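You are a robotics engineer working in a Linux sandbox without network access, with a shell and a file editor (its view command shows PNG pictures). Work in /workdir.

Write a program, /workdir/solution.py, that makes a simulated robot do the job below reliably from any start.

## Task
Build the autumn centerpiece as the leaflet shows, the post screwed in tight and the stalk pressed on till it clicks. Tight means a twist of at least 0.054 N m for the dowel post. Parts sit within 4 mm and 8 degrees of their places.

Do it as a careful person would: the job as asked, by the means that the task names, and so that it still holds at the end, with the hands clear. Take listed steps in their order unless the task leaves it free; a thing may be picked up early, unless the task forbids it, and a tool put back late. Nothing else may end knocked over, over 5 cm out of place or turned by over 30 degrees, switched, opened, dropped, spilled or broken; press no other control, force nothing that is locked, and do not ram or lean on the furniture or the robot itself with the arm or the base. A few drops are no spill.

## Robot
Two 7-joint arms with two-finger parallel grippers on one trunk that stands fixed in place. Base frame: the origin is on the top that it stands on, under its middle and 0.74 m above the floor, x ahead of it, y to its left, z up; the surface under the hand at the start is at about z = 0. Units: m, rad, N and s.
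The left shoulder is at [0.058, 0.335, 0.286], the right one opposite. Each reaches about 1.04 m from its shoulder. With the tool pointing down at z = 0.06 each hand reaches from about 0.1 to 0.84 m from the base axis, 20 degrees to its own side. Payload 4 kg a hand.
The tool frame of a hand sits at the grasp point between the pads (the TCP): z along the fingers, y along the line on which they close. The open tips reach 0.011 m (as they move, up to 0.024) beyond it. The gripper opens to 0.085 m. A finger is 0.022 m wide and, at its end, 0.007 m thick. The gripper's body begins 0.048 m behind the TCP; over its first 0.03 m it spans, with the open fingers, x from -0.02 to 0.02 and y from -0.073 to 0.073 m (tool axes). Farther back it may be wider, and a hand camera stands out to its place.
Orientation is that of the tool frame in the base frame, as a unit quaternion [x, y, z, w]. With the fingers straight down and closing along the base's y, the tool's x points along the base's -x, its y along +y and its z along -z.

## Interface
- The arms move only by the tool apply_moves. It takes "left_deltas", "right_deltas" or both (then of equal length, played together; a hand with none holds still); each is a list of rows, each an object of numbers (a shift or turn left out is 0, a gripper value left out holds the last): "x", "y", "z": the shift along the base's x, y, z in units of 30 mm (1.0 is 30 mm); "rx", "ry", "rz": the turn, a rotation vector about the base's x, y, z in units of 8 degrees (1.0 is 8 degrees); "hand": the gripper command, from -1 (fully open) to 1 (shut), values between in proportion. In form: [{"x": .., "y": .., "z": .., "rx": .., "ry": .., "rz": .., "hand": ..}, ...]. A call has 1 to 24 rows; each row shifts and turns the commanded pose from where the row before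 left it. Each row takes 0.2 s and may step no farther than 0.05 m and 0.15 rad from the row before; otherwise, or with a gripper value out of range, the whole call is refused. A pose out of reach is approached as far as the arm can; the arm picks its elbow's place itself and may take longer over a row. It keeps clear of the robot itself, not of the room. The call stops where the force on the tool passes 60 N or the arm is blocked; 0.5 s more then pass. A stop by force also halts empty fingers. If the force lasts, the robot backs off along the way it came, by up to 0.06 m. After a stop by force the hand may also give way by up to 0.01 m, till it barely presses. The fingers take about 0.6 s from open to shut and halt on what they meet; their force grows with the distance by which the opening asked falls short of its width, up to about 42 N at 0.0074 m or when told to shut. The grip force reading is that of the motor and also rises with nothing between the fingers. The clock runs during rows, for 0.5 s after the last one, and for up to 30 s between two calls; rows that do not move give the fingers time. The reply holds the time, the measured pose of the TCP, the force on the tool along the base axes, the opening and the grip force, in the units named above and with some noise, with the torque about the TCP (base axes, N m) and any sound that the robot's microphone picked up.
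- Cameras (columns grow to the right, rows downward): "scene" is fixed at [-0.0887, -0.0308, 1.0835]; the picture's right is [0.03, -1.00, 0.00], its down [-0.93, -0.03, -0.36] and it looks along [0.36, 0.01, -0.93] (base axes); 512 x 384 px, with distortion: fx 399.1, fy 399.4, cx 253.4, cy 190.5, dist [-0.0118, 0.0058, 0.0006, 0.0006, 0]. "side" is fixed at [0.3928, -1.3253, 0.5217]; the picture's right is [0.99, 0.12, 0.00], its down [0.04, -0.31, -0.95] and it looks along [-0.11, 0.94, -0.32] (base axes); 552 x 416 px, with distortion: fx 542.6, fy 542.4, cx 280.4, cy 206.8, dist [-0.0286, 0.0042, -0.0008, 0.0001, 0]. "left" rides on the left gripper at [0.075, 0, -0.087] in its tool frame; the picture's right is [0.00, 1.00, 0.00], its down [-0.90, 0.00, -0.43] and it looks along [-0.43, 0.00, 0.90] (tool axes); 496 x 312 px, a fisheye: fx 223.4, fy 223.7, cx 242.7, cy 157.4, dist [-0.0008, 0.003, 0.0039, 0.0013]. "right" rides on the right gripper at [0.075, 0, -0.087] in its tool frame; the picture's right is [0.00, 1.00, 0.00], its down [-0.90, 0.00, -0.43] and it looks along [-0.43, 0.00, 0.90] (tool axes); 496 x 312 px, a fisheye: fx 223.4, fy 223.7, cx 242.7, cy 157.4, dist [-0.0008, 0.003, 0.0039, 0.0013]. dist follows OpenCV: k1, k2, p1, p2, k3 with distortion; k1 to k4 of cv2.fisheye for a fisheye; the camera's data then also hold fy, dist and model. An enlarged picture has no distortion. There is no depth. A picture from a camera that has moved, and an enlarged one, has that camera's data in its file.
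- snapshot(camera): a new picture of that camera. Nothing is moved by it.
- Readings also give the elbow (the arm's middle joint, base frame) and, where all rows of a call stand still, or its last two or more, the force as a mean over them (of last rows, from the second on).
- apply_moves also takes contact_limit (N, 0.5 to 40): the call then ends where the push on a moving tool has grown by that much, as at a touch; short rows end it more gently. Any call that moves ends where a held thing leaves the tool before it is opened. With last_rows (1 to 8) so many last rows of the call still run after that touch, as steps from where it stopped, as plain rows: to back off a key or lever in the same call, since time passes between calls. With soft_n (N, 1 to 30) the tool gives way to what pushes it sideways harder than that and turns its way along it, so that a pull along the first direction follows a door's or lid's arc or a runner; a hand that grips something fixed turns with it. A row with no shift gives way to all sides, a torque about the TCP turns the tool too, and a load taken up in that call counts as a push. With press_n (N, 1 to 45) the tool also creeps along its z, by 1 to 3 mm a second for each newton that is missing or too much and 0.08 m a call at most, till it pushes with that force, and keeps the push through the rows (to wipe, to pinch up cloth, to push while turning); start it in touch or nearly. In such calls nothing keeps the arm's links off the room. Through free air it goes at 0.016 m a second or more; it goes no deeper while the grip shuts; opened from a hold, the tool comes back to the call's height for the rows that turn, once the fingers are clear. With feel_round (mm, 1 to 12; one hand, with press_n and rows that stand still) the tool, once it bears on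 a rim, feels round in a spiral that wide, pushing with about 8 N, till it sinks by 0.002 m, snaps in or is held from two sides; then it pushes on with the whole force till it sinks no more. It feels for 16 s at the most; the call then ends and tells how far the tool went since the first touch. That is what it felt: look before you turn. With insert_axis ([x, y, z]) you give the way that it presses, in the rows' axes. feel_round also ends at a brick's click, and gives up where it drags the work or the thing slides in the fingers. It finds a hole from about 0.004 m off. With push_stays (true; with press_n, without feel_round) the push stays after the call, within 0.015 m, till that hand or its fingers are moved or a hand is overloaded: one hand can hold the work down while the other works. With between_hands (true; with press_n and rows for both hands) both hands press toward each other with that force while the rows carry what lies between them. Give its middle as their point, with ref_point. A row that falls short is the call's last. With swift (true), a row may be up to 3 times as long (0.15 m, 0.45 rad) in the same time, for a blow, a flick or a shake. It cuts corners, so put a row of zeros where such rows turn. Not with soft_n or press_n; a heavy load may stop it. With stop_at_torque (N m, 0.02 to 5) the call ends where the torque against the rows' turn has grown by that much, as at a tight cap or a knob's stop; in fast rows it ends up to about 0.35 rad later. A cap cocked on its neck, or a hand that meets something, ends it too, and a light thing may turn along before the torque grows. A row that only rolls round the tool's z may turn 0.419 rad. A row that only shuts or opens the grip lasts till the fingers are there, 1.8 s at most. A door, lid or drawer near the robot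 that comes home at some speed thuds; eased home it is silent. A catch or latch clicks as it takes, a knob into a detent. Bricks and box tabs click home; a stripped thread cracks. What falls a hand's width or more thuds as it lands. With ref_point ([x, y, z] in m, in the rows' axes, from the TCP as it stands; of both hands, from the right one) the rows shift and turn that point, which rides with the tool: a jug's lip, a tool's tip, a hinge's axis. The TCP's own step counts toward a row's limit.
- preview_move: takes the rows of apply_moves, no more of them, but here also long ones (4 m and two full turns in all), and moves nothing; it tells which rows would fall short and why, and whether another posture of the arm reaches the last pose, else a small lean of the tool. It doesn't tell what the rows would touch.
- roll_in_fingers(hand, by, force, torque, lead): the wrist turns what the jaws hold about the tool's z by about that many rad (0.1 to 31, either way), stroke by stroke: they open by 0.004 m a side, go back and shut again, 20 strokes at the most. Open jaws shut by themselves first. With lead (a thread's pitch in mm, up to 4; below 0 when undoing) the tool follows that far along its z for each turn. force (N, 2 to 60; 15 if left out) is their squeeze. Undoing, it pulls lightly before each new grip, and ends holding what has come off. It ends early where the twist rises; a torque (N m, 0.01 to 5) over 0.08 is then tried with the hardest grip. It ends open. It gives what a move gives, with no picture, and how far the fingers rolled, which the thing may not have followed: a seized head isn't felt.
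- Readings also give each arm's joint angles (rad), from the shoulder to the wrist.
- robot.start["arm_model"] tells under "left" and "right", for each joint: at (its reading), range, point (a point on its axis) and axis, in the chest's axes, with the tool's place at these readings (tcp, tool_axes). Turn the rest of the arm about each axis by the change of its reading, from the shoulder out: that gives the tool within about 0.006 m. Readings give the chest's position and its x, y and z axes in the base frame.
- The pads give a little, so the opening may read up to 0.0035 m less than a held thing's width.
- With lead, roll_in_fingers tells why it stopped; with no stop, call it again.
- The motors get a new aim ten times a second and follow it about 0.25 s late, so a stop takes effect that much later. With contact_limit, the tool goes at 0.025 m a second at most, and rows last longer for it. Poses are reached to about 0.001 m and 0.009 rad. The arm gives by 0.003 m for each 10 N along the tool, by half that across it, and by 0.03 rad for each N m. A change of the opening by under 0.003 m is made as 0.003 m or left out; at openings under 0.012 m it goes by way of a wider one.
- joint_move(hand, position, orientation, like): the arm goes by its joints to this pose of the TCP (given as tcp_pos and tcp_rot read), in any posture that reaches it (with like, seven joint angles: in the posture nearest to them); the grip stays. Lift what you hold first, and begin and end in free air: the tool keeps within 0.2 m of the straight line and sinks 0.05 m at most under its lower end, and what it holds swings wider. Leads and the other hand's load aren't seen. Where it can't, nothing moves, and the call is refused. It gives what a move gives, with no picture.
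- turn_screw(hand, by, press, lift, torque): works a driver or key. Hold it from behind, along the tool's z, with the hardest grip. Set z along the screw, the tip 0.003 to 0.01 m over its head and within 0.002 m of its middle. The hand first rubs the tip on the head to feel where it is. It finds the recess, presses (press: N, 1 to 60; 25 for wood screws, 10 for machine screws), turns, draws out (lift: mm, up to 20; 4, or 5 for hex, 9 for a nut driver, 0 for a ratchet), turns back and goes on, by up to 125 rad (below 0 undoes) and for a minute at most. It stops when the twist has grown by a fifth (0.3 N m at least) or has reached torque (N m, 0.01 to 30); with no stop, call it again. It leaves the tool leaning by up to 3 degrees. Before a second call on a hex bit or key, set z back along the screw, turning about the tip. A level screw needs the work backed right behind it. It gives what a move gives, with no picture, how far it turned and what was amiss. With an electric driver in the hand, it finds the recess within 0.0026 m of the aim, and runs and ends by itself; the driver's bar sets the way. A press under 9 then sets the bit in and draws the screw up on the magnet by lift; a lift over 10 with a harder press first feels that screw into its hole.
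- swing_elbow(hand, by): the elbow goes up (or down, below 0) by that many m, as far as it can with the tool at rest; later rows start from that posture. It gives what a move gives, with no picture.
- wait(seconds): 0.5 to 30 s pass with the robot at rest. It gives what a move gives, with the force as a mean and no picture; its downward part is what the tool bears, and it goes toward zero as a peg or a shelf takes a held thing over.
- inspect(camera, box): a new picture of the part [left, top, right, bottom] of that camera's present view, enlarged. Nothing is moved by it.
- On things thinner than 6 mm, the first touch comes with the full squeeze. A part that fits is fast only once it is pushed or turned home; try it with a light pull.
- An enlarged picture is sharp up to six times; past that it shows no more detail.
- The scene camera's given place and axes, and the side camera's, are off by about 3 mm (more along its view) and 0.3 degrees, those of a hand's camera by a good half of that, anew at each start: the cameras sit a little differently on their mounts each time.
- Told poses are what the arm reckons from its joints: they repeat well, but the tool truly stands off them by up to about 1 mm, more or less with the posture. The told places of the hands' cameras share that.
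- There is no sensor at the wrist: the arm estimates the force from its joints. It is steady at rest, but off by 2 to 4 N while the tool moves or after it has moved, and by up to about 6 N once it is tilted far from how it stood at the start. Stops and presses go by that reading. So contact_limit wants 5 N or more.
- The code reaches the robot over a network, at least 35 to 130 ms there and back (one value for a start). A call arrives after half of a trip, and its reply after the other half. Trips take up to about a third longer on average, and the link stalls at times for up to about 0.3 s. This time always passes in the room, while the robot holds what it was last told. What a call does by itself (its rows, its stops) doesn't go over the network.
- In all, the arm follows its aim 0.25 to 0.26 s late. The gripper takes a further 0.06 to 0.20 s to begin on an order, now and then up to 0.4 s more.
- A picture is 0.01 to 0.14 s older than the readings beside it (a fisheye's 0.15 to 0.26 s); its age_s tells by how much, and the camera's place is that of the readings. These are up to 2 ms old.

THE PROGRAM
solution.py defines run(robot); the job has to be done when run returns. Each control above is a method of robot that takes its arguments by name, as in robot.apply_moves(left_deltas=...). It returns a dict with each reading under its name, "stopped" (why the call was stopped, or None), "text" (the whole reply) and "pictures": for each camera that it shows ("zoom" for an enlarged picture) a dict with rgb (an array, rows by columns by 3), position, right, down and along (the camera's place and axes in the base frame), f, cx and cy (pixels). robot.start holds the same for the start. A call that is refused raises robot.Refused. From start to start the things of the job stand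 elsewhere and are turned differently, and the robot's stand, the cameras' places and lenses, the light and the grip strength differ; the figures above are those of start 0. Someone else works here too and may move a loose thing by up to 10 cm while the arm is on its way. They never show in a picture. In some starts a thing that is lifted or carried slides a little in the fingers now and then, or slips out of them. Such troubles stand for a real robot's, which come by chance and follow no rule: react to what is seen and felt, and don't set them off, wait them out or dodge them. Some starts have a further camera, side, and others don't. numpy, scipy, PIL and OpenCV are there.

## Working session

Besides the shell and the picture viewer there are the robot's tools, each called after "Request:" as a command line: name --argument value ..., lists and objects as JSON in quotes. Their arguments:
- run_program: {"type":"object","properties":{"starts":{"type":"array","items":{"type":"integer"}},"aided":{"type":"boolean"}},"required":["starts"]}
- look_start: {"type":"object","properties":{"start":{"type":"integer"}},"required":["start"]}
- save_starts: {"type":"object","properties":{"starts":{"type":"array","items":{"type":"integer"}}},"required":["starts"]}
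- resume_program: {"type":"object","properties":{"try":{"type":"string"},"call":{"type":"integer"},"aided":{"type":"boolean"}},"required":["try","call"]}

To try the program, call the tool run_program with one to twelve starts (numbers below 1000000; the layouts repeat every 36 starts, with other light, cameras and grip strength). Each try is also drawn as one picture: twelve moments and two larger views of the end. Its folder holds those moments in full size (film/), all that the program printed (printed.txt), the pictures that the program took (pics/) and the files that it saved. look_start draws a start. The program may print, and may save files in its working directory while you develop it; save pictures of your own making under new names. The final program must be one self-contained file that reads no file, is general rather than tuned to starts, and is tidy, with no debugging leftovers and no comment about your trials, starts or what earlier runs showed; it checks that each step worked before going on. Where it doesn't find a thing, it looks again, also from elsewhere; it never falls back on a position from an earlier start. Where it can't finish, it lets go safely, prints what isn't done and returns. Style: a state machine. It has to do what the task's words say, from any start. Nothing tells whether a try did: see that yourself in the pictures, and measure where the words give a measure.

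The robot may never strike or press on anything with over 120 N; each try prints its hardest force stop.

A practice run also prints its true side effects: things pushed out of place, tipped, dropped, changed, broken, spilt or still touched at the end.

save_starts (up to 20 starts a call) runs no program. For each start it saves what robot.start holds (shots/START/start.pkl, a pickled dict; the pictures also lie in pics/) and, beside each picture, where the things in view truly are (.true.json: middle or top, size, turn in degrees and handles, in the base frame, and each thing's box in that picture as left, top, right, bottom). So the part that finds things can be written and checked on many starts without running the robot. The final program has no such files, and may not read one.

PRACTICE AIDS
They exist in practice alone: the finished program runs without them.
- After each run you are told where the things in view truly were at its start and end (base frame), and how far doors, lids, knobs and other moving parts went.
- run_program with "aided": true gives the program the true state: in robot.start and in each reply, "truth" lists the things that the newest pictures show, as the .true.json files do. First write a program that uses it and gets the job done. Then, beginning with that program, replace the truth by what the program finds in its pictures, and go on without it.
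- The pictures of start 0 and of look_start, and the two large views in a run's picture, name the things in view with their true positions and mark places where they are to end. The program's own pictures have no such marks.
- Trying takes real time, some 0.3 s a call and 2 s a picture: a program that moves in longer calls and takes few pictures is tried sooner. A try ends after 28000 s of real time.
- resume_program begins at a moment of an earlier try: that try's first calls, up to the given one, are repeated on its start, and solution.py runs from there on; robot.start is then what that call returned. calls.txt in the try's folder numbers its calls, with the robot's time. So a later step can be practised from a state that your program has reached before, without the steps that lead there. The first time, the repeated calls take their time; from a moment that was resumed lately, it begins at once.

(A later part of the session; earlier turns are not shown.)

Request:
run_program --starts '[309,310,311,312,313,314,315,316,317,318,319,320]'

```text
start 309: the program ran to its end; ended at 1512 s after 867 calls; force stops 0; side effects: none; picture: runs/047_start309/film.png
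truly, at the start (base frame, m): centerpiece plank middle [0.292, -0.157, 0.016], turned 16.0 degrees; large wooden leaf middle [0.345, 0.091, 0.021], turned -90.0 degrees; orange wooden pumpkin middle [0.254, 0.103, 0.03], turned -120.0 degrees; small wooden leaf middle [0.347, -0.421, 0.021], turned -90.0 degrees; lilac wooden pumpkin middle [0.212, -0.4, 0.027], turned -60.0 degrees; cream wooden pumpkin middle [0.402, 0.076, 0.023], turned -95.0 degrees; candle holder middle [0.106, 0.011, 0.016], turned -130.0 degrees; dinner candle middle [0.445, 0.202, 0.063], turned -90.0 degrees; pegged pine cone middle [0.393, 0.213, 0.044], turned 64.0 degrees; candle holder middle [0.283, -0.422, 0.025], turned -64.0 degrees; dinner candle middle [0.445, -0.53, 0.063], turned -90.0 degrees; pegged pine cone middle [0.486, -0.454, 0.044], turned 50.0 degrees; red silk dahlia middle [0.255, 0.202, 0.04], turned -90.0 degrees; yellow silk dahlia middle [0.252, -0.48, 0.04], turned -90.0 degrees; pink silk dahlia middle [0.081, -0.51, 0.031], turned -132.0 degrees; dowel post middle [0.445, 0.13, 0.078], turned -90.0 degrees
truly, at the end (base frame, m): centerpiece plank middle [0.291, -0.157, 0.016], turned 16.0 degrees; large wooden leaf middle [0.287, -0.142, 0.033], turned -163.0 degrees; orange wooden pumpkin middle [0.287, -0.142, 0.057], turned -155.0 degrees; small wooden leaf middle [0.286, -0.142, 0.08], turned 15.0 degrees; lilac wooden pumpkin middle [0.286, -0.142, 0.1], turned -15.0 degrees; cream wooden pumpkin middle [0.287, -0.142, 0.132], turned -92.0 degrees; candle holder middle [0.413, -0.12, 0.037], turned -97.0 degrees; dinner candle middle [0.412, -0.12, 0.089], turned -118.0 degrees; pegged pine cone middle [0.35, -0.106, 0.048], turned -138.0 degrees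; candle holder middle [0.168, -0.193, 0.037], turned -24.0 degrees; dinner candle middle [0.169, -0.192, 0.089], turned 69.0 degrees; pegged pine cone middle [0.213, -0.147, 0.048], turned -150.0 degrees; red silk dahlia middle [0.244, -0.212, 0.046], turned 121.0 degrees; yellow silk dahlia middle [0.305, -0.203, 0.046], turned 90.0 degrees; pink silk dahlia middle [0.359, -0.177, 0.046], turned -45.0 degrees; dowel post middle [0.286, -0.142, 0.09], turned -116.0 degrees
insert: the yellow dahlia has turned in the fingers
insert: the yellow dahlia does not go in
insert: the yellow dahlia does not go in

start 310: the program ran to its end; ended at 1258 s after 696 calls; force stops 0; side effects: none; picture: runs/047_start310/film.png
truly, at the start (base frame, m): centerpiece plank middle [0.319, -0.168, 0.016], turned -122.0 degrees; large wooden leaf middle [0.345, 0.091, 0.021], turned -90.0 degrees; orange wooden pumpkin middle [0.258, 0.06, 0.03], turned -90.0 degrees; small wooden leaf middle [0.347, -0.421, 0.021], turned -90.0 degrees; lilac wooden pumpkin middle [0.112, -0.46, 0.018], turned -17.0 degrees; cream wooden pumpkin middle [0.544, 0.133, 0.014], turned -96.0 degrees; candle holder middle [0.101, 0.063, 0.016], turned 166.0 degrees; dinner candle middle [0.445, 0.202, 0.063], turned -90.0 degrees; pegged pine cone middle [0.55, 0.064, 0.035], turned 123.0 degrees; candle holder middle [0.378, -0.585, 0.025], turned -36.0 degrees; dinner candle middle [0.445, -0.53, 0.063], turned -90.0 degrees; pegged pine cone middle [0.428, -0.476, 0.044], turned -74.0 degrees; red silk dahlia middle [0.255, 0.202, 0.04], turned -90.0 degrees; yellow silk dahlia middle [0.15, -0.578, 0.031], turned -149.0 degrees; pink silk dahlia middle [0.252, -0.555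, 0.04], turned -90.0 degrees; dowel post middle [0.445, 0.13, 0.078], turned -90.0 degrees
truly, at the end (base frame, m): centerpiece plank middle [0.319, -0.168, 0.016], turned -122.0 degrees; large wooden leaf middle [0.332, -0.175, 0.033], turned -123.0 degrees; orange wooden pumpkin middle [0.331, -0.176, 0.057], turned -79.0 degrees; small wooden leaf middle [0.332, -0.175, 0.08], turned -125.0 degrees; lilac wooden pumpkin middle [0.331, -0.176, 0.1], turned 136.0 degrees; cream wooden pumpkin middle [0.331, -0.176, 0.132], turned -88.0 degrees; candle holder middle [0.388, -0.06, 0.037], turned -143.0 degrees; dinner candle middle [0.387, -0.06, 0.089], turned -122.0 degrees; pegged pine cone middle [0.385, -0.125, 0.048], turned 89.0 degrees; candle holder middle [0.251, -0.276, 0.037], turned 66.0 degrees; dinner candle middle [0.251, -0.275, 0.089], turned -2.0 degrees; pegged pine cone middle [0.307, -0.246, 0.048], turned 126.0 degrees; red silk dahlia middle [0.317, -0.096, 0.046], turned 20.0 degrees; yellow silk dahlia middle [0.279, -0.143, 0.046], turned 52.0 degrees; pink silk dahlia middle [0.253, -0.197, 0.046], turned 36.0 degrees; dowel post middle [0.331, -0.176, 0.09], turned -138.0 degrees

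start 311: the program ran to its end; ended at 1267 s after 702 calls; force stops 0; side effects: none; picture: runs/047_start311/film.png
truly, at the start (base frame, m): centerpiece plank middle [0.198, -0.086, 0.016], turned -86.0 degrees; large wooden leaf middle [0.295, 0.191, 0.021], turned -90.0 degrees; orange wooden pumpkin middle [0.184, 0.141, 0.03], turned 32.0 degrees; small wooden leaf middle [0.297, -0.321, 0.021], turned -90.0 degrees; lilac wooden pumpkin middle [0.2, -0.308, 0.027], turned -90.0 degrees; cream wooden pumpkin middle [0.409, 0.175, 0.023], turned 7.0 degrees; candle holder middle [0.202, 0.23, 0.025], turned -90.0 degrees; dinner candle middle [0.395, 0.302, 0.063], turned -90.0 degrees; pegged pine cone middle [0.333, 0.298, 0.044], turned 131.0 degrees; candle holder middle [0.413, -0.476, 0.025], turned -7.0 degrees; dinner candle middle [0.395, -0.43, 0.063], turned -90.0 degrees; pegged pine cone middle [0.448, -0.343, 0.035], turned -155.0 degrees; red silk dahlia middle [0.205, 0.302, 0.04], turned -90.0 degrees; yellow silk dahlia middle [0.162, -0.378, 0.04], turned 41.0 degrees; pink silk dahlia middle [0.15, -0.47, 0.031], turned 156.0 degrees; dowel post middle [0.395, 0.23, 0.078], turned -90.0 degrees
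truly, at the end (base frame, m): centerpiece plank middle [0.198, -0.086, 0.016], turned -87.0 degrees; large wooden leaf middle [0.213, -0.084, 0.033], turned -85.0 degrees; orange wooden pumpkin middle [0.213, -0.085, 0.057], turned 48.0 degrees; small wooden leaf middle [0.213, -0.084, 0.08], turned -83.0 degrees; lilac wooden pumpkin middle [0.214, -0.085, 0.1], turned -76.0 degrees; cream wooden pumpkin middle [0.213, -0.086, 0.132], turned -2.0 degrees; candle holder middle [0.191, 0.041, 0.037], turned -87.0 degrees; dinner candle middle [0.191, 0.041, 0.089], turned -139.0 degrees; pegged pine cone middle [0.226, -0.012, 0.048], turned -172.0 degrees; candle holder middle [0.206, -0.214, 0.037], turned 116.0 degrees; dinner candle middle [0.207, -0.214, 0.089], turned -26.0 degrees; pegged pine cone middle [0.235, -0.156, 0.048], turned -151.0 degrees; red silk dahlia middle [0.155, -0.029, 0.046], turned -4.0 degrees; yellow silk dahlia middle [0.152, -0.089, 0.046], turned -120.0 degrees; pink silk dahlia middle [0.162, -0.149, 0.046], turned -20.0 degrees; dowel post middle [0.213, -0.085, 0.09], turned -143.0 degrees
grasp: the lilac pumpkin has moved
locate: the lilac pumpkin is not where it was

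start 312: the program ran to its end; ended at 1251 s after 685 calls; force stops 0; side effects: none; picture: runs/047_start312/film.png
truly, at the start (base frame, m): centerpiece plank middle [0.249, 0.015, 0.016], turned -90.0 degrees; large wooden leaf middle [0.345, 0.291, 0.021], turned -90.0 degrees; orange wooden pumpkin middle [0.26, 0.296, 0.03], turned 74.0 degrees; small wooden leaf middle [0.347, -0.221, 0.021], turned -90.0 degrees; lilac wooden pumpkin middle [0.124, -0.227, 0.018], turned 160.0 degrees; cream wooden pumpkin middle [0.425, 0.167, 0.014], turned 25.0 degrees; candle holder middle [0.12, 0.241, 0.016], turned -112.0 degrees; dinner candle middle [0.445, 0.402, 0.063], turned -90.0 degrees; pegged pine cone middle [0.391, 0.386, 0.044], turned -64.0 degrees; candle holder middle [0.322, -0.372, 0.025], turned 106.0 degrees; dinner candle middle [0.445, -0.33, 0.063], turned -90.0 degrees; pegged pine cone middle [0.44, -0.235, 0.044], turned -90.0 degrees; red silk dahlia middle [0.255, 0.402, 0.04], turned -90.0 degrees; yellow silk dahlia middle [0.169, -0.322, 0.031], turned 13.0 degrees; pink silk dahlia middle [0.249, -0.397, 0.031], turned -49.0 degrees; dowel post middle [0.445, 0.33, 0.078], turned -90.0 degrees
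truly, at the end (base frame, m): centerpiece plank middle [0.25, 0.016, 0.016], turned -90.0 degrees; large wooden leaf middle [0.264, 0.015, 0.033], turned 90.0 degrees; orange wooden pumpkin middle [0.264, 0.016, 0.057], turned -11.0 degrees; small wooden leaf middle [0.265, 0.015, 0.08], turned 90.0 degrees; lilac wooden pumpkin middle [0.264, 0.016, 0.1], turned -169.0 degrees; cream wooden pumpkin middle [0.264, 0.016, 0.132], turned 28.0 degrees; candle holder middle [0.25, 0.144, 0.037], turned -16.0 degrees; dinner candle middle [0.251, 0.144, 0.089], turned -150.0 degrees; pegged pine cone middle [0.282, 0.088, 0.048], turned 116.0 degrees; candle holder middle [0.25, -0.112, 0.037], turned 167.0 degrees; dinner candle middle [0.25, -0.111, 0.089], turned -38.0 degrees; pegged pine cone middle [0.282, -0.056, 0.048], turned 135.0 degrees; red silk dahlia middle [0.21, 0.075, 0.046], turned -53.0 degrees; yellow silk dahlia middle [0.202, 0.016, 0.046], turned 162.0 degrees; pink silk dahlia middle [0.21, -0.044, 0.046], turned -72.0 degrees; dowel post middle [0.265, 0.016, 0.09], turned -149.0 degrees

start 313: the program ran to its end; ended at 1258 s after 687 calls; force stops 0; side effects: none; picture: runs/047_start313/film.png
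truly, at the start (base frame, m): centerpiece plank middle [0.25, 0.005, 0.016], turned 151.0 degrees; large wooden leaf middle [0.345, 0.291, 0.021], turned -90.0 degrees; orange wooden pumpkin middle [0.248, 0.245, 0.03], turned 105.0 degrees; small wooden leaf middle [0.347, -0.221, 0.021], turned -90.0 degrees; lilac wooden pumpkin middle [0.09, -0.205, 0.018], turned 4.0 degrees; cream wooden pumpkin middle [0.421, 0.25, 0.023], turned 8.0 degrees; candle holder middle [0.14, 0.264, 0.016], turned 39.0 degrees; dinner candle middle [0.445, 0.402, 0.063], turned -90.0 degrees; pegged pine cone middle [0.347, 0.402, 0.044], turned -90.0 degrees; candle holder middle [0.524, -0.331, 0.017], turned -88.0 degrees; dinner candle middle [0.445, -0.33, 0.063], turned -90.0 degrees; pegged pine cone middle [0.486, -0.272, 0.044], turned 92.0 degrees; red silk dahlia middle [0.255, 0.402, 0.04], turned -90.0 degrees; yellow silk dahlia middle [0.246, -0.299, 0.04], turned 8.0 degrees; pink silk dahlia middle [0.226, -0.379, 0.04], turned -1.0 degrees; dowel post middle [0.445, 0.33, 0.078], turned -90.0 degrees
truly, at the end (base frame, m): centerpiece plank middle [0.251, 0.004, 0.016], turned 151.0 degrees; large wooden leaf middle [0.245, -0.009, 0.033], turned 152.0 degrees; orange wooden pumpkin middle [0.244, -0.009, 0.057], turned 151.0 degrees; small wooden leaf middle [0.243, -0.008, 0.08], turned -28.0 degrees; lilac wooden pumpkin middle [0.244, -0.009, 0.1], turned -96.0 degrees; cream wooden pumpkin middle [0.243, -0.009, 0.132], turned -60.0 degrees; candle holder middle [0.139, 0.066, 0.037], turned 108.0 degrees; dinner candle middle [0.14, 0.066, 0.089], turned -156.0 degrees; pegged pine cone middle [0.173, 0.011, 0.048], turned 142.0 degrees; candle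 holder middle [0.363, -0.056, 0.037], turned 102.0 degrees; dinner candle middle [0.363, -0.056, 0.089], turned -59.0 degrees; pegged pine cone middle [0.299, -0.058, 0.048], turned -27.0 degrees; red silk dahlia middle [0.323, 0.01, 0.046], turned -119.0 degrees; yellow silk dahlia middle [0.273, 0.045, 0.046], turned 54.0 degrees; pink silk dahlia middle [0.217, 0.068, 0.046], turned 150.0 degrees; dowel post middle [0.243, -0.009, 0.09], turned -155.0 degrees

start 314: the program ran to its end; ended at 1305 s after 723 calls; force stops 0; side effects: none; picture: runs/047_start314/film.png
truly, at the start (base frame, m): centerpiece plank middle [0.292, 0.215, 0.016], turned 34.0 degrees; large wooden leaf middle [0.345, 0.491, 0.021], turned -90.0 degrees; orange wooden pumpkin middle [0.094, 0.423, 0.021], turned -90.0 degrees; small wooden leaf middle [0.347, -0.021, 0.021], turned -90.0 degrees; lilac wooden pumpkin middle [0.257, -0.018, 0.027], turned -88.0 degrees; cream wooden pumpkin middle [0.44, 0.46, 0.023], turned -90.0 degrees; candle holder middle [0.247, 0.378, 0.017], turned -4.0 degrees; dinner candle middle [0.445, 0.602, 0.063], turned -90.0 degrees; pegged pine cone middle [0.319, 0.622, 0.044], turned -98.0 degrees; candle holder middle [0.471, -0.225, 0.017], turned 2.0 degrees; dinner candle middle [0.445, -0.13, 0.063], turned -90.0 degrees; pegged pine cone middle [0.402, 0.014, 0.044], turned -89.0 degrees; red silk dahlia middle [0.255, 0.602, 0.04], turned -90.0 degrees; yellow silk dahlia middle [0.067, -0.109, 0.031], turned 133.0 degrees; pink silk dahlia middle [0.218, -0.098, 0.04], turned -140.0 degrees; dowel post middle [0.445, 0.53, 0.078], turned -90.0 degrees
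truly, at the end (base frame, m): centerpiece plank middle [0.292, 0.218, 0.016], turned 34.0 degrees; large wooden leaf middle [0.285, 0.23, 0.033], turned -146.0 degrees; orange wooden pumpkin middle [0.283, 0.23, 0.057], turned -123.0 degrees; small wooden leaf middle [0.285, 0.231, 0.08], turned -145.0 degrees; lilac wooden pumpkin middle [0.284, 0.231, 0.1], turned 7.0 degrees; cream wooden pumpkin middle [0.284, 0.23, 0.132], turned -70.0 degrees; candle holder middle [0.399, 0.289, 0.037], turned -117.0 degrees; dinner candle middle [0.4, 0.289, 0.089], turned -116.0 degrees; pegged pine cone middle [0.335, 0.284, 0.048], turned -11.0 degrees; candle holder middle [0.187, 0.146, 0.037], turned -99.0 degrees; dinner candle middle [0.187, 0.147, 0.089], turned -41.0 degrees; pegged pine cone middle [0.215, 0.204, 0.048], turned 6.0 degrees; red silk dahlia middle [0.265, 0.151, 0.046], turned 177.0 degrees; yellow silk dahlia middle [0.319, 0.179, 0.046], turned 17.0 degrees; pink silk dahlia middle [0.364, 0.218, 0.046], turned 172.0 degrees; dowel post middle [0.284, 0.23, 0.09], turned -135.0 degrees
grasp: the right arm was stopped on its way: stopped in row 5 (right hand): the held thing left the tool; the commanded pose is now the measured one

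start 315: the program ran to its end; ended at 1259 s after 698 calls; force stops 0; side effects: none; picture: runs/047_start315/film.png
truly, at the start (base frame, m): centerpiece plank middle [0.288, 0.015, 0.016], turned 46.0 degrees; large wooden leaf middle [0.345, 0.291, 0.021], turned -90.0 degrees; orange wooden pumpkin middle [0.162, 0.299, 0.021], turned -174.0 degrees; small wooden leaf middle [0.347, -0.221, 0.021], turned -90.0 degrees; lilac wooden pumpkin middle [0.226, -0.234, 0.027], turned -112.0 degrees; cream wooden pumpkin middle [0.415, 0.277, 0.023], turned 139.0 degrees; candle holder middle [0.201, 0.219, 0.016], turned 92.0 degrees; dinner candle middle [0.445, 0.402, 0.063], turned -90.0 degrees; pegged pine cone middle [0.348, 0.433, 0.044], turned 54.0 degrees; candle holder middle [0.464, -0.426, 0.017], turned 175.0 degrees; dinner candle middle [0.445, -0.33, 0.063], turned -90.0 degrees; pegged pine cone middle [0.411, -0.248, 0.044], turned -52.0 degrees; red silk dahlia middle [0.258, 0.424, 0.04], turned -93.0 degrees; yellow silk dahlia middle [0.148, -0.287, 0.031], turned 73.0 degrees; pink silk dahlia middle [0.151, -0.371, 0.031], turned 0.0 degrees; dowel post middle [0.445, 0.33, 0.078], turned -90.0 degrees
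truly, at the end (base frame, m): centerpiece plank middle [0.288, 0.016, 0.016], turned 45.0 degrees; large wooden leaf middle [0.278, 0.027, 0.033], turned -134.0 degrees; orange wooden pumpkin middle [0.277, 0.026, 0.057], turned -99.0 degrees; small wooden leaf middle [0.278, 0.027, 0.08], turned -133.0 degrees; lilac wooden pumpkin middle [0.277, 0.027, 0.1], turned -149.0 degrees; cream wooden pumpkin middle [0.277, 0.026, 0.132], turned 82.0 degrees; candle holder middle [0.378, 0.107, 0.037], turned 123.0 degrees; dinner candle middle [0.377, 0.106, 0.089], turned -120.0 degrees; pegged pine cone middle [0.316, 0.09, 0.048], turned -163.0 degrees; candle holder middle [0.198, -0.076, 0.037], turned 6.0 degrees; dinner candle middle [0.199, -0.075, 0.089], turned -37.0 degrees; pegged pine cone middle [0.214, -0.013, 0.048], turned 105.0 degrees; red silk dahlia middle [0.274, -0.055, 0.046], turned -167.0 degrees; yellow silk dahlia middle [0.322, -0.017, 0.046], turned -1.0 degrees; pink silk dahlia middle [0.358, 0.031, 0.046], turned 23.0 degrees; dowel post middle [0.277, 0.026, 0.09], turned -132.0 degrees
grasp: the cream pumpkin has moved
locate: the cream pumpkin is not where it was

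start 316: the program ran to its end; ended at 1297 s after 703 calls; force stops 0; side effects: none; picture: runs/047_start316/film.png
truly, at the start (base frame, m): centerpiece plank middle [0.305, -0.151, 0.016], turned -167.0 degrees; large wooden leaf middle [0.345, 0.191, 0.021], turned -90.0 degrees; orange wooden pumpkin middle [0.225, 0.158, 0.03], turned 162.0 degrees; small wooden leaf middle [0.347, -0.321, 0.021], turned -90.0 degrees; lilac wooden pumpkin middle [0.16, -0.35, 0.018], turned 44.0 degrees; cream wooden pumpkin middle [0.543, 0.25, 0.014], turned -159.0 degrees; candle holder middle [0.252, 0.23, 0.025], turned -90.0 degrees; dinner candle middle [0.445, 0.302, 0.063], turned -90.0 degrees; pegged pine cone middle [0.376, 0.295, 0.044], turned 75.0 degrees; candle holder middle [0.445, -0.526, 0.017], turned -178.0 degrees; dinner candle middle [0.445, -0.43, 0.063], turned -90.0 degrees; pegged pine cone middle [0.455, -0.371, 0.044], turned 67.0 degrees; red silk dahlia middle [0.255, 0.302, 0.04], turned -90.0 degrees; yellow silk dahlia middle [0.252, -0.38, 0.04], turned -90.0 degrees; pink silk dahlia middle [0.205, -0.476, 0.031], turned -33.0 degrees; dowel post middle [0.445, 0.23, 0.078], turned -90.0 degrees
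truly, at the end (base frame, m): centerpiece plank middle [0.305, -0.151, 0.016], turned -167.0 degrees; large wooden leaf middle [0.309, -0.166, 0.033], turned -167.0 degrees; orange wooden pumpkin middle [0.308, -0.166, 0.057], turned -72.0 degrees; small wooden leaf middle [0.308, -0.166, 0.08], turned 14.0 degrees; lilac wooden pumpkin middle [0.309, -0.166, 0.1], turned 50.0 degrees; cream wooden pumpkin middle [0.309, -0.165, 0.132], turned -168.0 degrees; candle holder middle [0.43, -0.121, 0.037], turned 13.0 degrees; dinner candle middle [0.43, -0.12, 0.089], turned -76.0 degrees; pegged pine cone middle [0.382, -0.166, 0.048], turned 95.0 degrees; candle holder middle [0.18, -0.18, 0.037], turned -131.0 degrees; dinner candle middle [0.181, -0.181, 0.089], turned 6.0 degrees; pegged pine cone middle [0.242, -0.199, 0.048], turned 20.0 degrees; red silk dahlia middle [0.354, -0.098, 0.046], turned -40.0 degrees; yellow silk dahlia middle [0.294, -0.104, 0.046], turned -9.0 degrees; pink silk dahlia middle [0.237, -0.126, 0.046], turned 123.0 degrees; dowel post middle [0.309, -0.166, 0.09], turned -134.0 degrees
locate: the orange pumpkin is not where it was

start 317: the program ran to its end; ended at 1276 s after 705 calls; force stops 0; side effects: none; picture: runs/047_start317/film.png
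truly, at the start (base frame, m): centerpiece plank middle [0.243, -0.048, 0.016], turned 24.0 degrees; large wooden leaf middle [0.295, 0.191, 0.021], turned -90.0 degrees; orange wooden pumpkin middle [0.085, 0.19, 0.021], turned 138.0 degrees; small wooden leaf middle [0.297, -0.321, 0.021], turned -90.0 degrees; lilac wooden pumpkin middle [0.164, -0.297, 0.027], turned -75.0 degrees; cream wooden pumpkin middle [0.367, 0.147, 0.023], turned 46.0 degrees; candle holder middle [0.202, 0.23, 0.025], turned -90.0 degrees; dinner candle middle [0.395, 0.302, 0.063], turned -90.0 degrees; pegged pine cone middle [0.244, 0.308, 0.044], turned -96.0 degrees; candle holder middle [0.354, -0.288, 0.025], turned -52.0 degrees; dinner candle middle [0.395, -0.43, 0.063], turned -90.0 degrees; pegged pine cone middle [0.36, -0.355, 0.044], turned 125.0 degrees; red silk dahlia middle [0.17, 0.132, 0.04], turned -18.0 degrees; yellow silk dahlia middle [0.098, -0.452, 0.031], turned 151.0 degrees; pink silk dahlia middle [0.202, -0.455, 0.04], turned -90.0 degrees; dowel post middle [0.395, 0.23, 0.078], turned -90.0 degrees
truly, at the end (base frame, m): centerpiece plank middle [0.243, -0.048, 0.016], turned 24.0 degrees; large wooden leaf middle [0.237, -0.034, 0.033], turned -156.0 degrees; orange wooden pumpkin middle [0.236, -0.034, 0.057], turned -137.0 degrees; small wooden leaf middle [0.237, -0.034, 0.08], turned -155.0 degrees; lilac wooden pumpkin middle [0.236, -0.034, 0.1], turned -66.0 degrees; cream wooden pumpkin middle [0.237, -0.034, 0.132], turned 27.0 degrees; candle holder middle [0.359, 0.005, 0.037], turned -89.0 degrees; dinner candle middle [0.36, 0.005, 0.089], turned -149.0 degrees; pegged pine cone middle [0.295, 0.011, 0.048], turned 151.0 degrees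; candle holder middle [0.126, -0.1, 0.037], turned 33.0 degrees; dinner candle middle [0.127, -0.099, 0.089], turned 17.0 degrees; pegged pine cone middle [0.164, -0.048, 0.048], turned -98.0 degrees; red silk dahlia middle [0.204, -0.109, 0.046], turned -129.0 degrees; yellow silk dahlia middle [0.262, -0.09, 0.046], turned 167.0 degrees; pink silk dahlia middle [0.314, -0.06, 0.046], turned -35.0 degrees; dowel post middle [0.237, -0.034, 0.09], turned -132.0 degrees
grasp: the cone has moved
locate: the cone is not where it was

start 318: the program ran to its end; ended at 1276 s after 691 calls; force stops 0; side effects: none; picture: runs/047_start318/film.png
truly, at the start (base frame, m): centerpiece plank middle [0.221, 0.012, 0.016], turned -89.0 degrees; large wooden leaf middle [0.345, 0.291, 0.021], turned -90.0 degrees; orange wooden pumpkin middle [0.206, 0.212, 0.025], turned -103.0 degrees; small wooden leaf middle [0.347, -0.221, 0.021], turned -90.0 degrees; lilac wooden pumpkin middle [0.25, -0.208, 0.027], turned -90.0 degrees; cream wooden pumpkin middle [0.414, 0.163, 0.014], turned -105.0 degrees; candle holder middle [0.131, 0.208, 0.016], turned 95.0 degrees; dinner candle middle [0.445, 0.402, 0.063], turned -90.0 degrees; pegged pine cone middle [0.39, 0.399, 0.044], turned 121.0 degrees; candle holder middle [0.386, -0.311, 0.025], turned 15.0 degrees; dinner candle middle [0.445, -0.33, 0.063], turned -90.0 degrees; pegged pine cone middle [0.455, -0.388, 0.044], turned -1.0 degrees; red silk dahlia middle [0.255, 0.402, 0.04], turned -90.0 degrees; yellow silk dahlia middle [0.252, -0.28, 0.04], turned -90.0 degrees; pink silk dahlia middle [0.136, -0.274, 0.031], turned 96.0 degrees; dowel post middle [0.445, 0.33, 0.078], turned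 -90.0 degrees
truly, at the end (base frame, m): centerpiece plank middle [0.222, 0.013, 0.016], turned -88.0 degrees; large wooden leaf middle [0.237, 0.014, 0.033], turned -87.0 degrees; orange wooden pumpkin middle [0.237, 0.013, 0.057], turned -76.0 degrees; small wooden leaf middle [0.237, 0.014, 0.08], turned -90.0 degrees; lilac wooden pumpkin middle [0.237, 0.014, 0.1], turned -57.0 degrees; cream wooden pumpkin middle [0.238, 0.013, 0.132], turned -175.0 degrees; candle holder middle [0.219, 0.141, 0.037], turned 111.0 degrees; dinner candle middle [0.22, 0.141, 0.089], turned -156.0 degrees; pegged pine cone middle [0.252, 0.086, 0.048], turned -176.0 degrees; candle holder middle [0.226, -0.114, 0.037], turned 76.0 degrees; dinner candle middle [0.227, -0.114, 0.089], turned -51.0 degrees; pegged pine cone middle [0.256, -0.058, 0.048], turned 30.0 degrees; red silk dahlia middle [0.18, 0.072, 0.046], turned 107.0 degrees; yellow silk dahlia middle [0.177, 0.012, 0.046], turned 76.0 degrees; pink silk dahlia middle [0.184, -0.048, 0.046], turned 8.0 degrees; dowel post middle [0.237, 0.014, 0.09], turned -145.0 degrees

start 319: the program ran to its end; ended at 1201 s after 664 calls; force stops 0; side effects: none; picture: runs/047_start319/film.png
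truly, at the start (base frame, m): centerpiece plank middle [0.234, -0.083, 0.016], turned 92.0 degrees; large wooden leaf middle [0.345, 0.191, 0.021], turned -90.0 degrees; orange wooden pumpkin middle [0.124, 0.202, 0.021], turned -175.0 degrees; small wooden leaf middle [0.347, -0.321, 0.021], turned -90.0 degrees; lilac wooden pumpkin middle [0.217, -0.299, 0.027], turned -103.0 degrees; cream wooden pumpkin middle [0.44, 0.16, 0.023], turned -90.0 degrees; candle holder middle [0.132, 0.13, 0.016], turned 100.0 degrees; dinner candle middle [0.445, 0.302, 0.063], turned -90.0 degrees; pegged pine cone middle [0.317, 0.285, 0.044], turned -17.0 degrees; candle holder middle [0.396, -0.469, 0.025], turned 155.0 degrees; dinner candle middle [0.445, -0.43, 0.063], turned -90.0 degrees; pegged pine cone middle [0.498, -0.382, 0.035], turned 114.0 degrees; red silk dahlia middle [0.228, 0.223, 0.04], turned 153.0 degrees; yellow silk dahlia middle [0.153, -0.383, 0.031], turned -174.0 degrees; pink silk dahlia middle [0.218, -0.495, 0.031], turned -133.0 degrees; dowel post middle [0.445, 0.23, 0.078], turned -90.0 degrees
truly, at the end (base frame, m): centerpiece plank middle [0.234, -0.083, 0.016], turned 92.0 degrees; large wooden leaf middle [0.219, -0.082, 0.033], turned -83.0 degrees; orange wooden pumpkin middle [0.218, -0.084, 0.057], turned -84.0 degrees; small wooden leaf middle [0.219, -0.082, 0.08], turned -89.0 degrees; lilac wooden pumpkin middle [0.219, -0.083, 0.1], turned -63.0 degrees; cream wooden pumpkin middle [0.219, -0.083, 0.132], turned -96.0 degrees; candle holder middle [0.231, 0.045, 0.037], turned -168.0 degrees; dinner candle middle [0.231, 0.044, 0.089], turned -126.0 degrees; pegged pine cone middle [0.2, -0.012, 0.048], turned 148.0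 degrees; candle holder middle [0.238, -0.211, 0.037], turned -106.0 degrees; dinner candle middle [0.239, -0.211, 0.089], turned -51.0 degrees; pegged pine cone middle [0.204, -0.156, 0.048], turned -34.0 degrees; red silk dahlia middle [0.276, -0.142, 0.046], turned 117.0 degrees; yellow silk dahlia middle [0.281, -0.082, 0.046], turned -142.0 degrees; pink silk dahlia middle [0.272, -0.021, 0.046], turned 4.0 degrees; dowel post middle [0.219, -0.083, 0.09], turned -134.0 degrees

start 320: the program ran to its end; ended at 1963 s after 1053 calls; force stops 0; side effects: none; picture: runs/047_start320/film.png
truly, at the start (base frame, m): centerpiece plank middle [0.252, -0.135, 0.016], turned -15.0 degrees; large wooden leaf middle [0.295, 0.141, 0.021], turned -90.0 degrees; orange wooden pumpkin middle [0.177, 0.086, 0.03], turned 177.0 degrees; small wooden leaf middle [0.297, -0.371, 0.021], turned -90.0 degrees; lilac wooden pumpkin middle [0.208, -0.367, 0.027], turned 178.0 degrees; cream wooden pumpkin middle [0.269, 0.278, 0.023], turned 111.0 degrees; candle holder middle [0.004, 0.103, 0.016], turned 144.0 degrees; dinner candle middle [0.395, 0.252, 0.063], turned -90.0 degrees; pegged pine cone middle [0.341, 0.256, 0.044], turned 166.0 degrees; candle holder middle [0.471, -0.399, 0.017], turned -90.0 degrees; dinner candle middle [0.395, -0.48, 0.063], turned -90.0 degrees; pegged pine cone middle [0.36, -0.549, 0.035], turned 111.0 degrees; red silk dahlia middle [0.186, 0.404, 0.014], turned -9.0 degrees; yellow silk dahlia middle [0.202, -0.43, 0.04], turned -90.0 degrees; pink silk dahlia middle [0.069, -0.442, 0.031], turned -148.0 degrees; dowel post middle [0.395, 0.18, 0.078], turned -90.0 degrees
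truly, at the end (base frame, m): centerpiece plank middle [0.252, -0.135, 0.016], turned -14.0 degrees; large wooden leaf middle [0.257, -0.121, 0.033], turned 166.0 degrees; orange wooden pumpkin middle [0.256, -0.121, 0.057], turned 128.0 degrees; small wooden leaf middle [0.255, -0.12, 0.08], turned -16.0 degrees; lilac wooden pumpkin middle [0.256, -0.12, 0.1], turned 127.0 degrees; cream wooden pumpkin middle [0.256, -0.121, 0.132], turned 156.0 degrees; candle holder middle [0.128, -0.103, 0.037], turned 138.0 degrees; dinner candle middle [0.128, -0.102, 0.089], turned -60.0 degrees; pegged pine cone middle [0.19, -0.087, 0.048], turned 106.0 degrees; candle holder middle [0.375, -0.167, 0.037], turned -24.0 degrees; dinner candle middle [0.375, -0.168, 0.089], turned -37.0 degrees; pegged pine cone middle [0.33, -0.122, 0.048], turned -159.0 degrees; red silk dahlia middle [0.185, -0.158, 0.046], turned 140.0 degrees; yellow silk dahlia middle [0.241, -0.181, 0.046], turned -82.0 degrees; pink silk dahlia middle [0.3, -0.189, 0.046], turned -103.0 degrees; dowel post middle [0.256, -0.121, 0.09], turned 71.0 degrees
carry: the left arm was stopped on its way: stopped in row 10 (left hand): the held thing left the tool; the commanded pose is now the measured one
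carry: the post cannot be brought to its place in this grip
locate: the post is not where it was
locate: the post is not where it was
carry: the right arm was stopped on its way: stopped in row 3 (right hand): the held thing left the tool; the commanded pose is now the measured one
drag: the red dahlia lay where it could not be gripped
```

```bash
cd /workdir; cmp solution.py dev/final_d.py && cmp solution.py runs/047_start320/solution.py && echo same; python3 dev/stalks.py 047; cp m.png stalks47.png; python3 - <<'E'
import glob,cv2,numpy as np
ims=[]
for d in sorted(glob.glob('/workdir/runs/047_start*')):
    im=cv2.imread(glob.glob(d+'/film/11_*')[0]); o=cv2.resize(im[40:360,100:540],(528,384),interpolation=cv2.INTER_CUBIC); cv2.putText(o,d[-3:],(3,18),0,0.6,(0,255,255),2); ims.append(o)
cv2.imwrite('/workdir/ends47.png',np.vstack([np.hstack(ims[i:i+3]) for i in range(0,12,3)]))
E
grep -c "click" runs/047_start*/printed.txt; grep -c "not done" runs/047_start*/printed.txt | tr '\n' ' '; for d in runs/047_start*; do grep -c roll_in $d/calls.txt; done | tr '\n' ' '; grep -n "open(\|pickle\|truth\|import " solution.py; grep -n -i "start [0-9]\|trial\|earlier run\|debug\|TODO" solution.py | grep -v "self.todo" | head; sed -n 1,22p solution.py
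```

```text
same
runs/047_start309/printed.txt:0
runs/047_start310/printed.txt:0
runs/047_start311/printed.txt:0
runs/047_start312/printed.txt:0
runs/047_start313/printed.txt:0
runs/047_start314/printed.txt:0
runs/047_start315/printed.txt:0
runs/047_start316/printed.txt:0
runs/047_start317/printed.txt:0
runs/047_start318/printed.txt:0
runs/047_start319/printed.txt:0
runs/047_start320/printed.txt:0
runs/047_start309/printed.txt:0 runs/047_start310/printed.txt:0 runs/047_start311/printed.txt:0 runs/047_start312/printed.txt:0 runs/047_start313/printed.txt:0 runs/047_start314/printed.txt:0 runs/047_start315/printed.txt:0 runs/047_start316/printed.txt:0 runs/047_start317/printed.txt:0 runs/047_start318/printed.txt:0 runs/047_start319/printed.txt:0 runs/047_start320/printed.txt:0 3 3 3 3 3 3 3 3 3 3 3 3 5:from dataclasses import dataclass, field, replace
6:from functools import cached_property, lru_cache
7:from itertools import product
9:import cv2
10:import numpy as np
11:from scipy import ndimage
12:from scipy.optimize import linear_sum_assignment
13:from scipy.spatial.transform import Rotation
583:    def rewards(self, table, trials):
584:        """(trial, line): the reward after each trial motion."""
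585:        offsets = np.clip(trials @ self.gains.T + self.half, 0, 2 * self.half - 1e-3)
606:    count, trials = motions.shape[1] + 1, int(400 * effort)
616:            tried = state + random.standard_normal((trials, count)) @ doubt.T
622:            best = tried[np.argsort(-worth)[:trials // 12]]
"""Builds the autumn centerpiece of the leaflet with a two-armed robot.

Lengths are metres in the base frame; tables of dimensions are written in millimetres.
"""
from dataclasses import dataclass, field, replace
from functools import cached_property, lru_cache
from itertools import product

import cv2
import numpy as np
from scipy import ndimage
from scipy.optimize import linear_sum_assignment
from scipy.spatial.transform import Rotation

MM = 0.001
DEG = np.pi / 180
UP = np.array([0.0, 0.0, 1.0])


# ---------------------------------------------------------------- geometry

def unit(v):
```

View /workdir/stalks47.png

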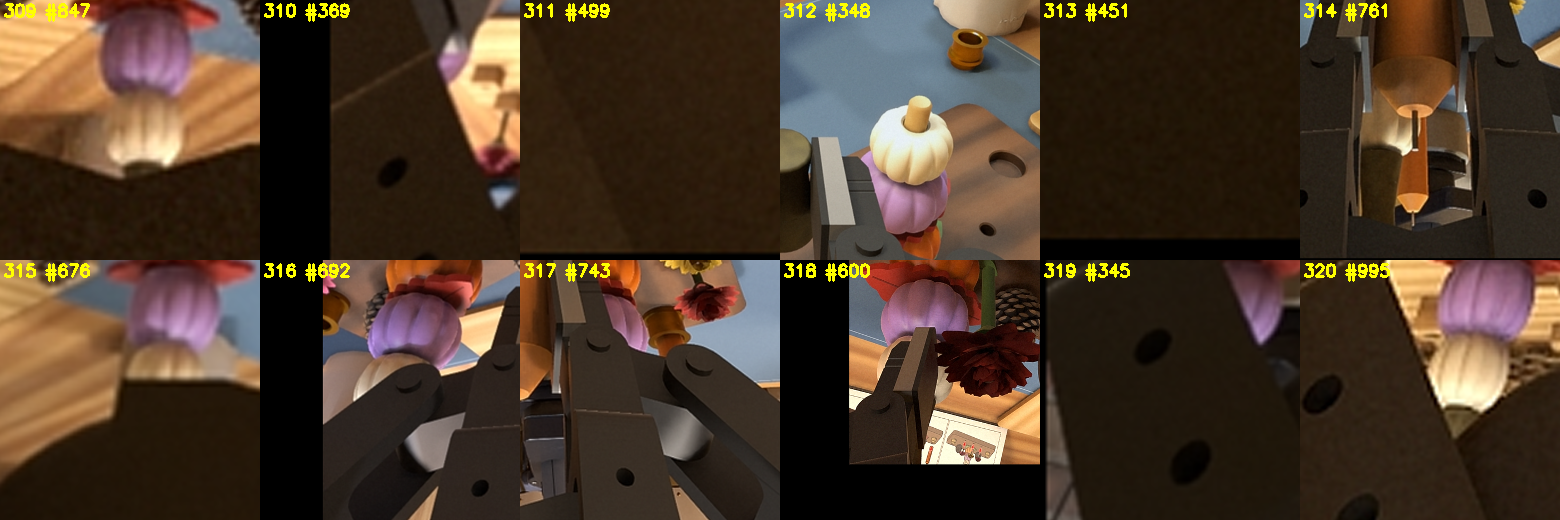

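View /workdir/ends47.png

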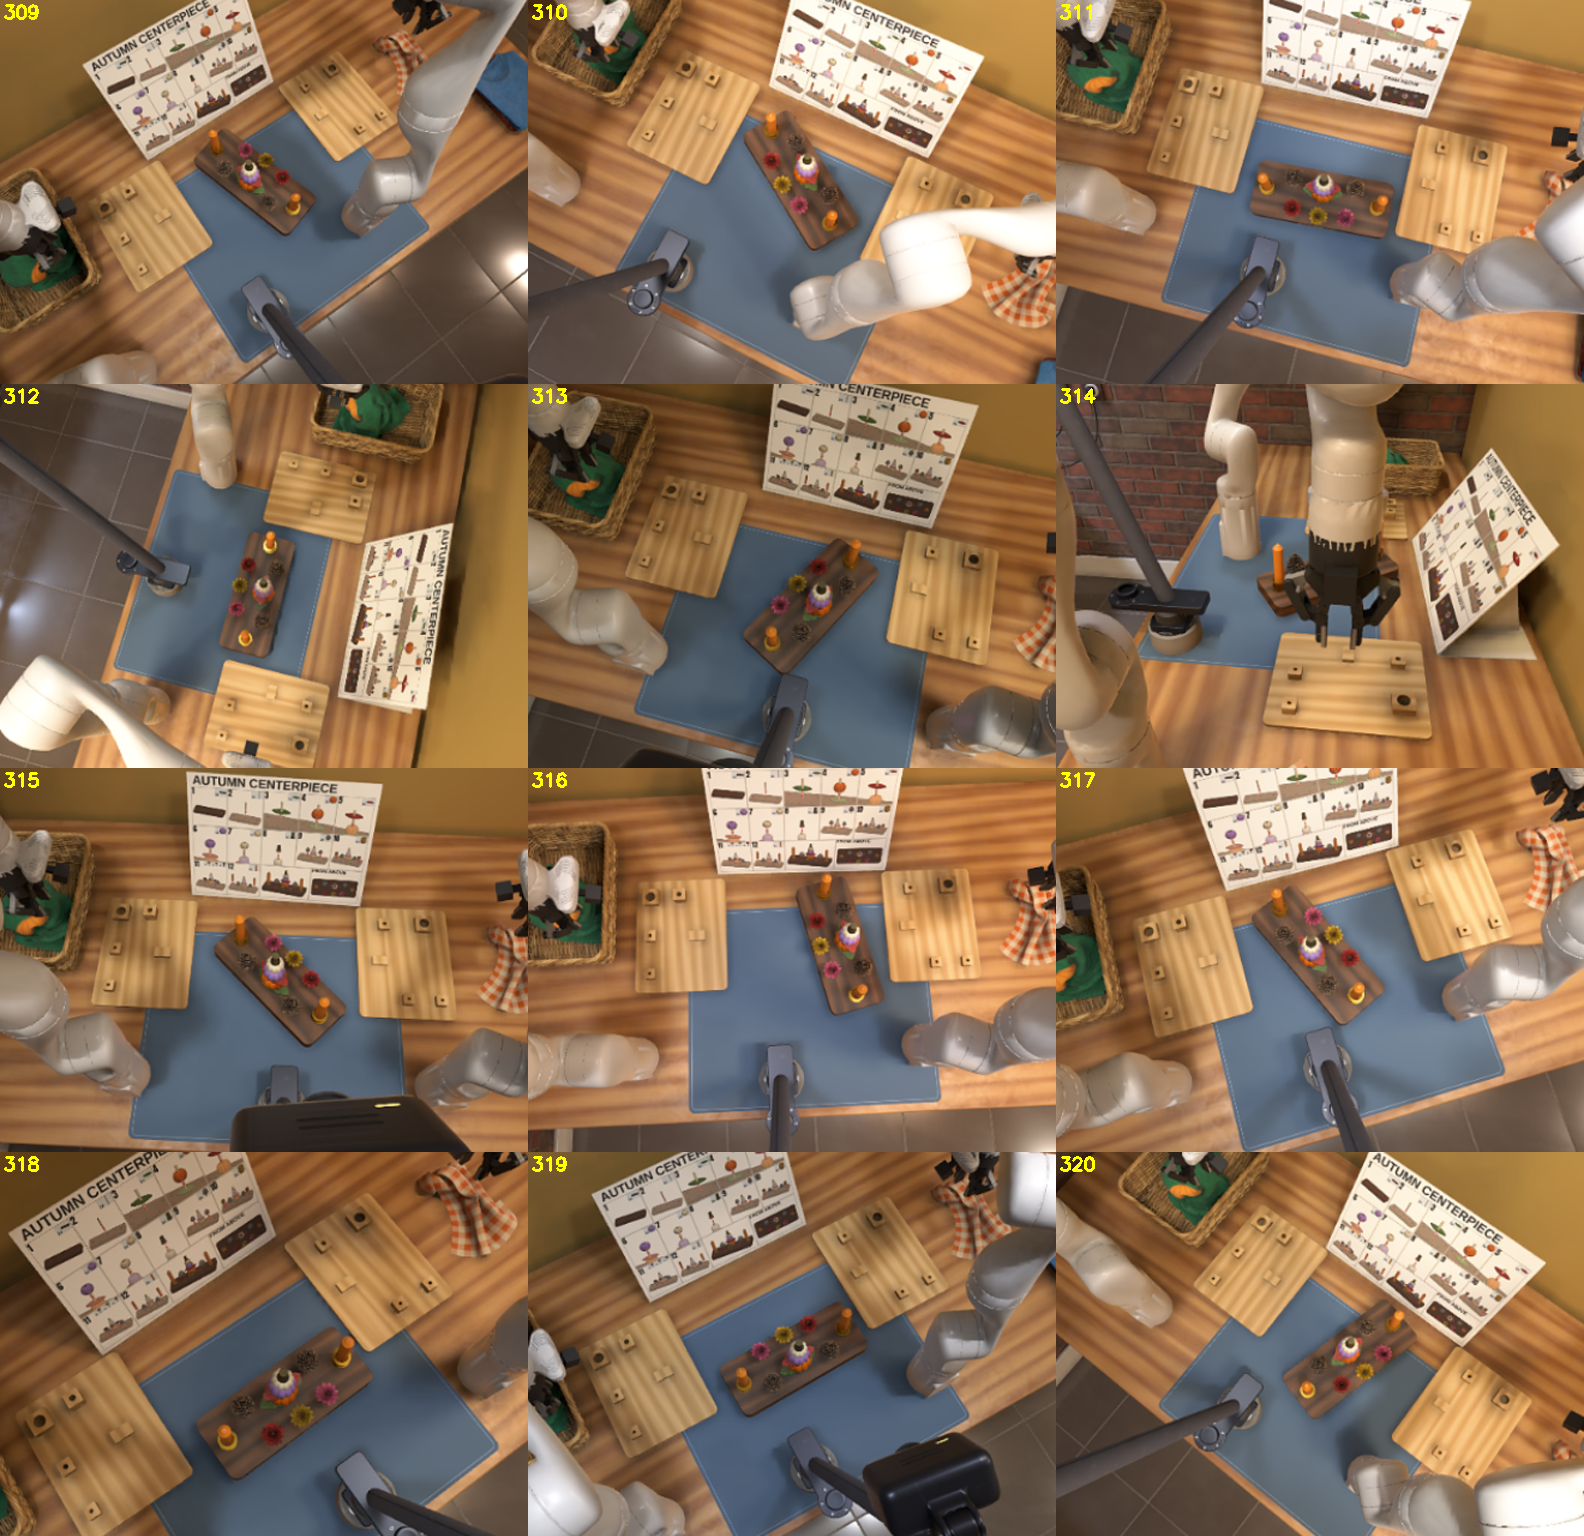

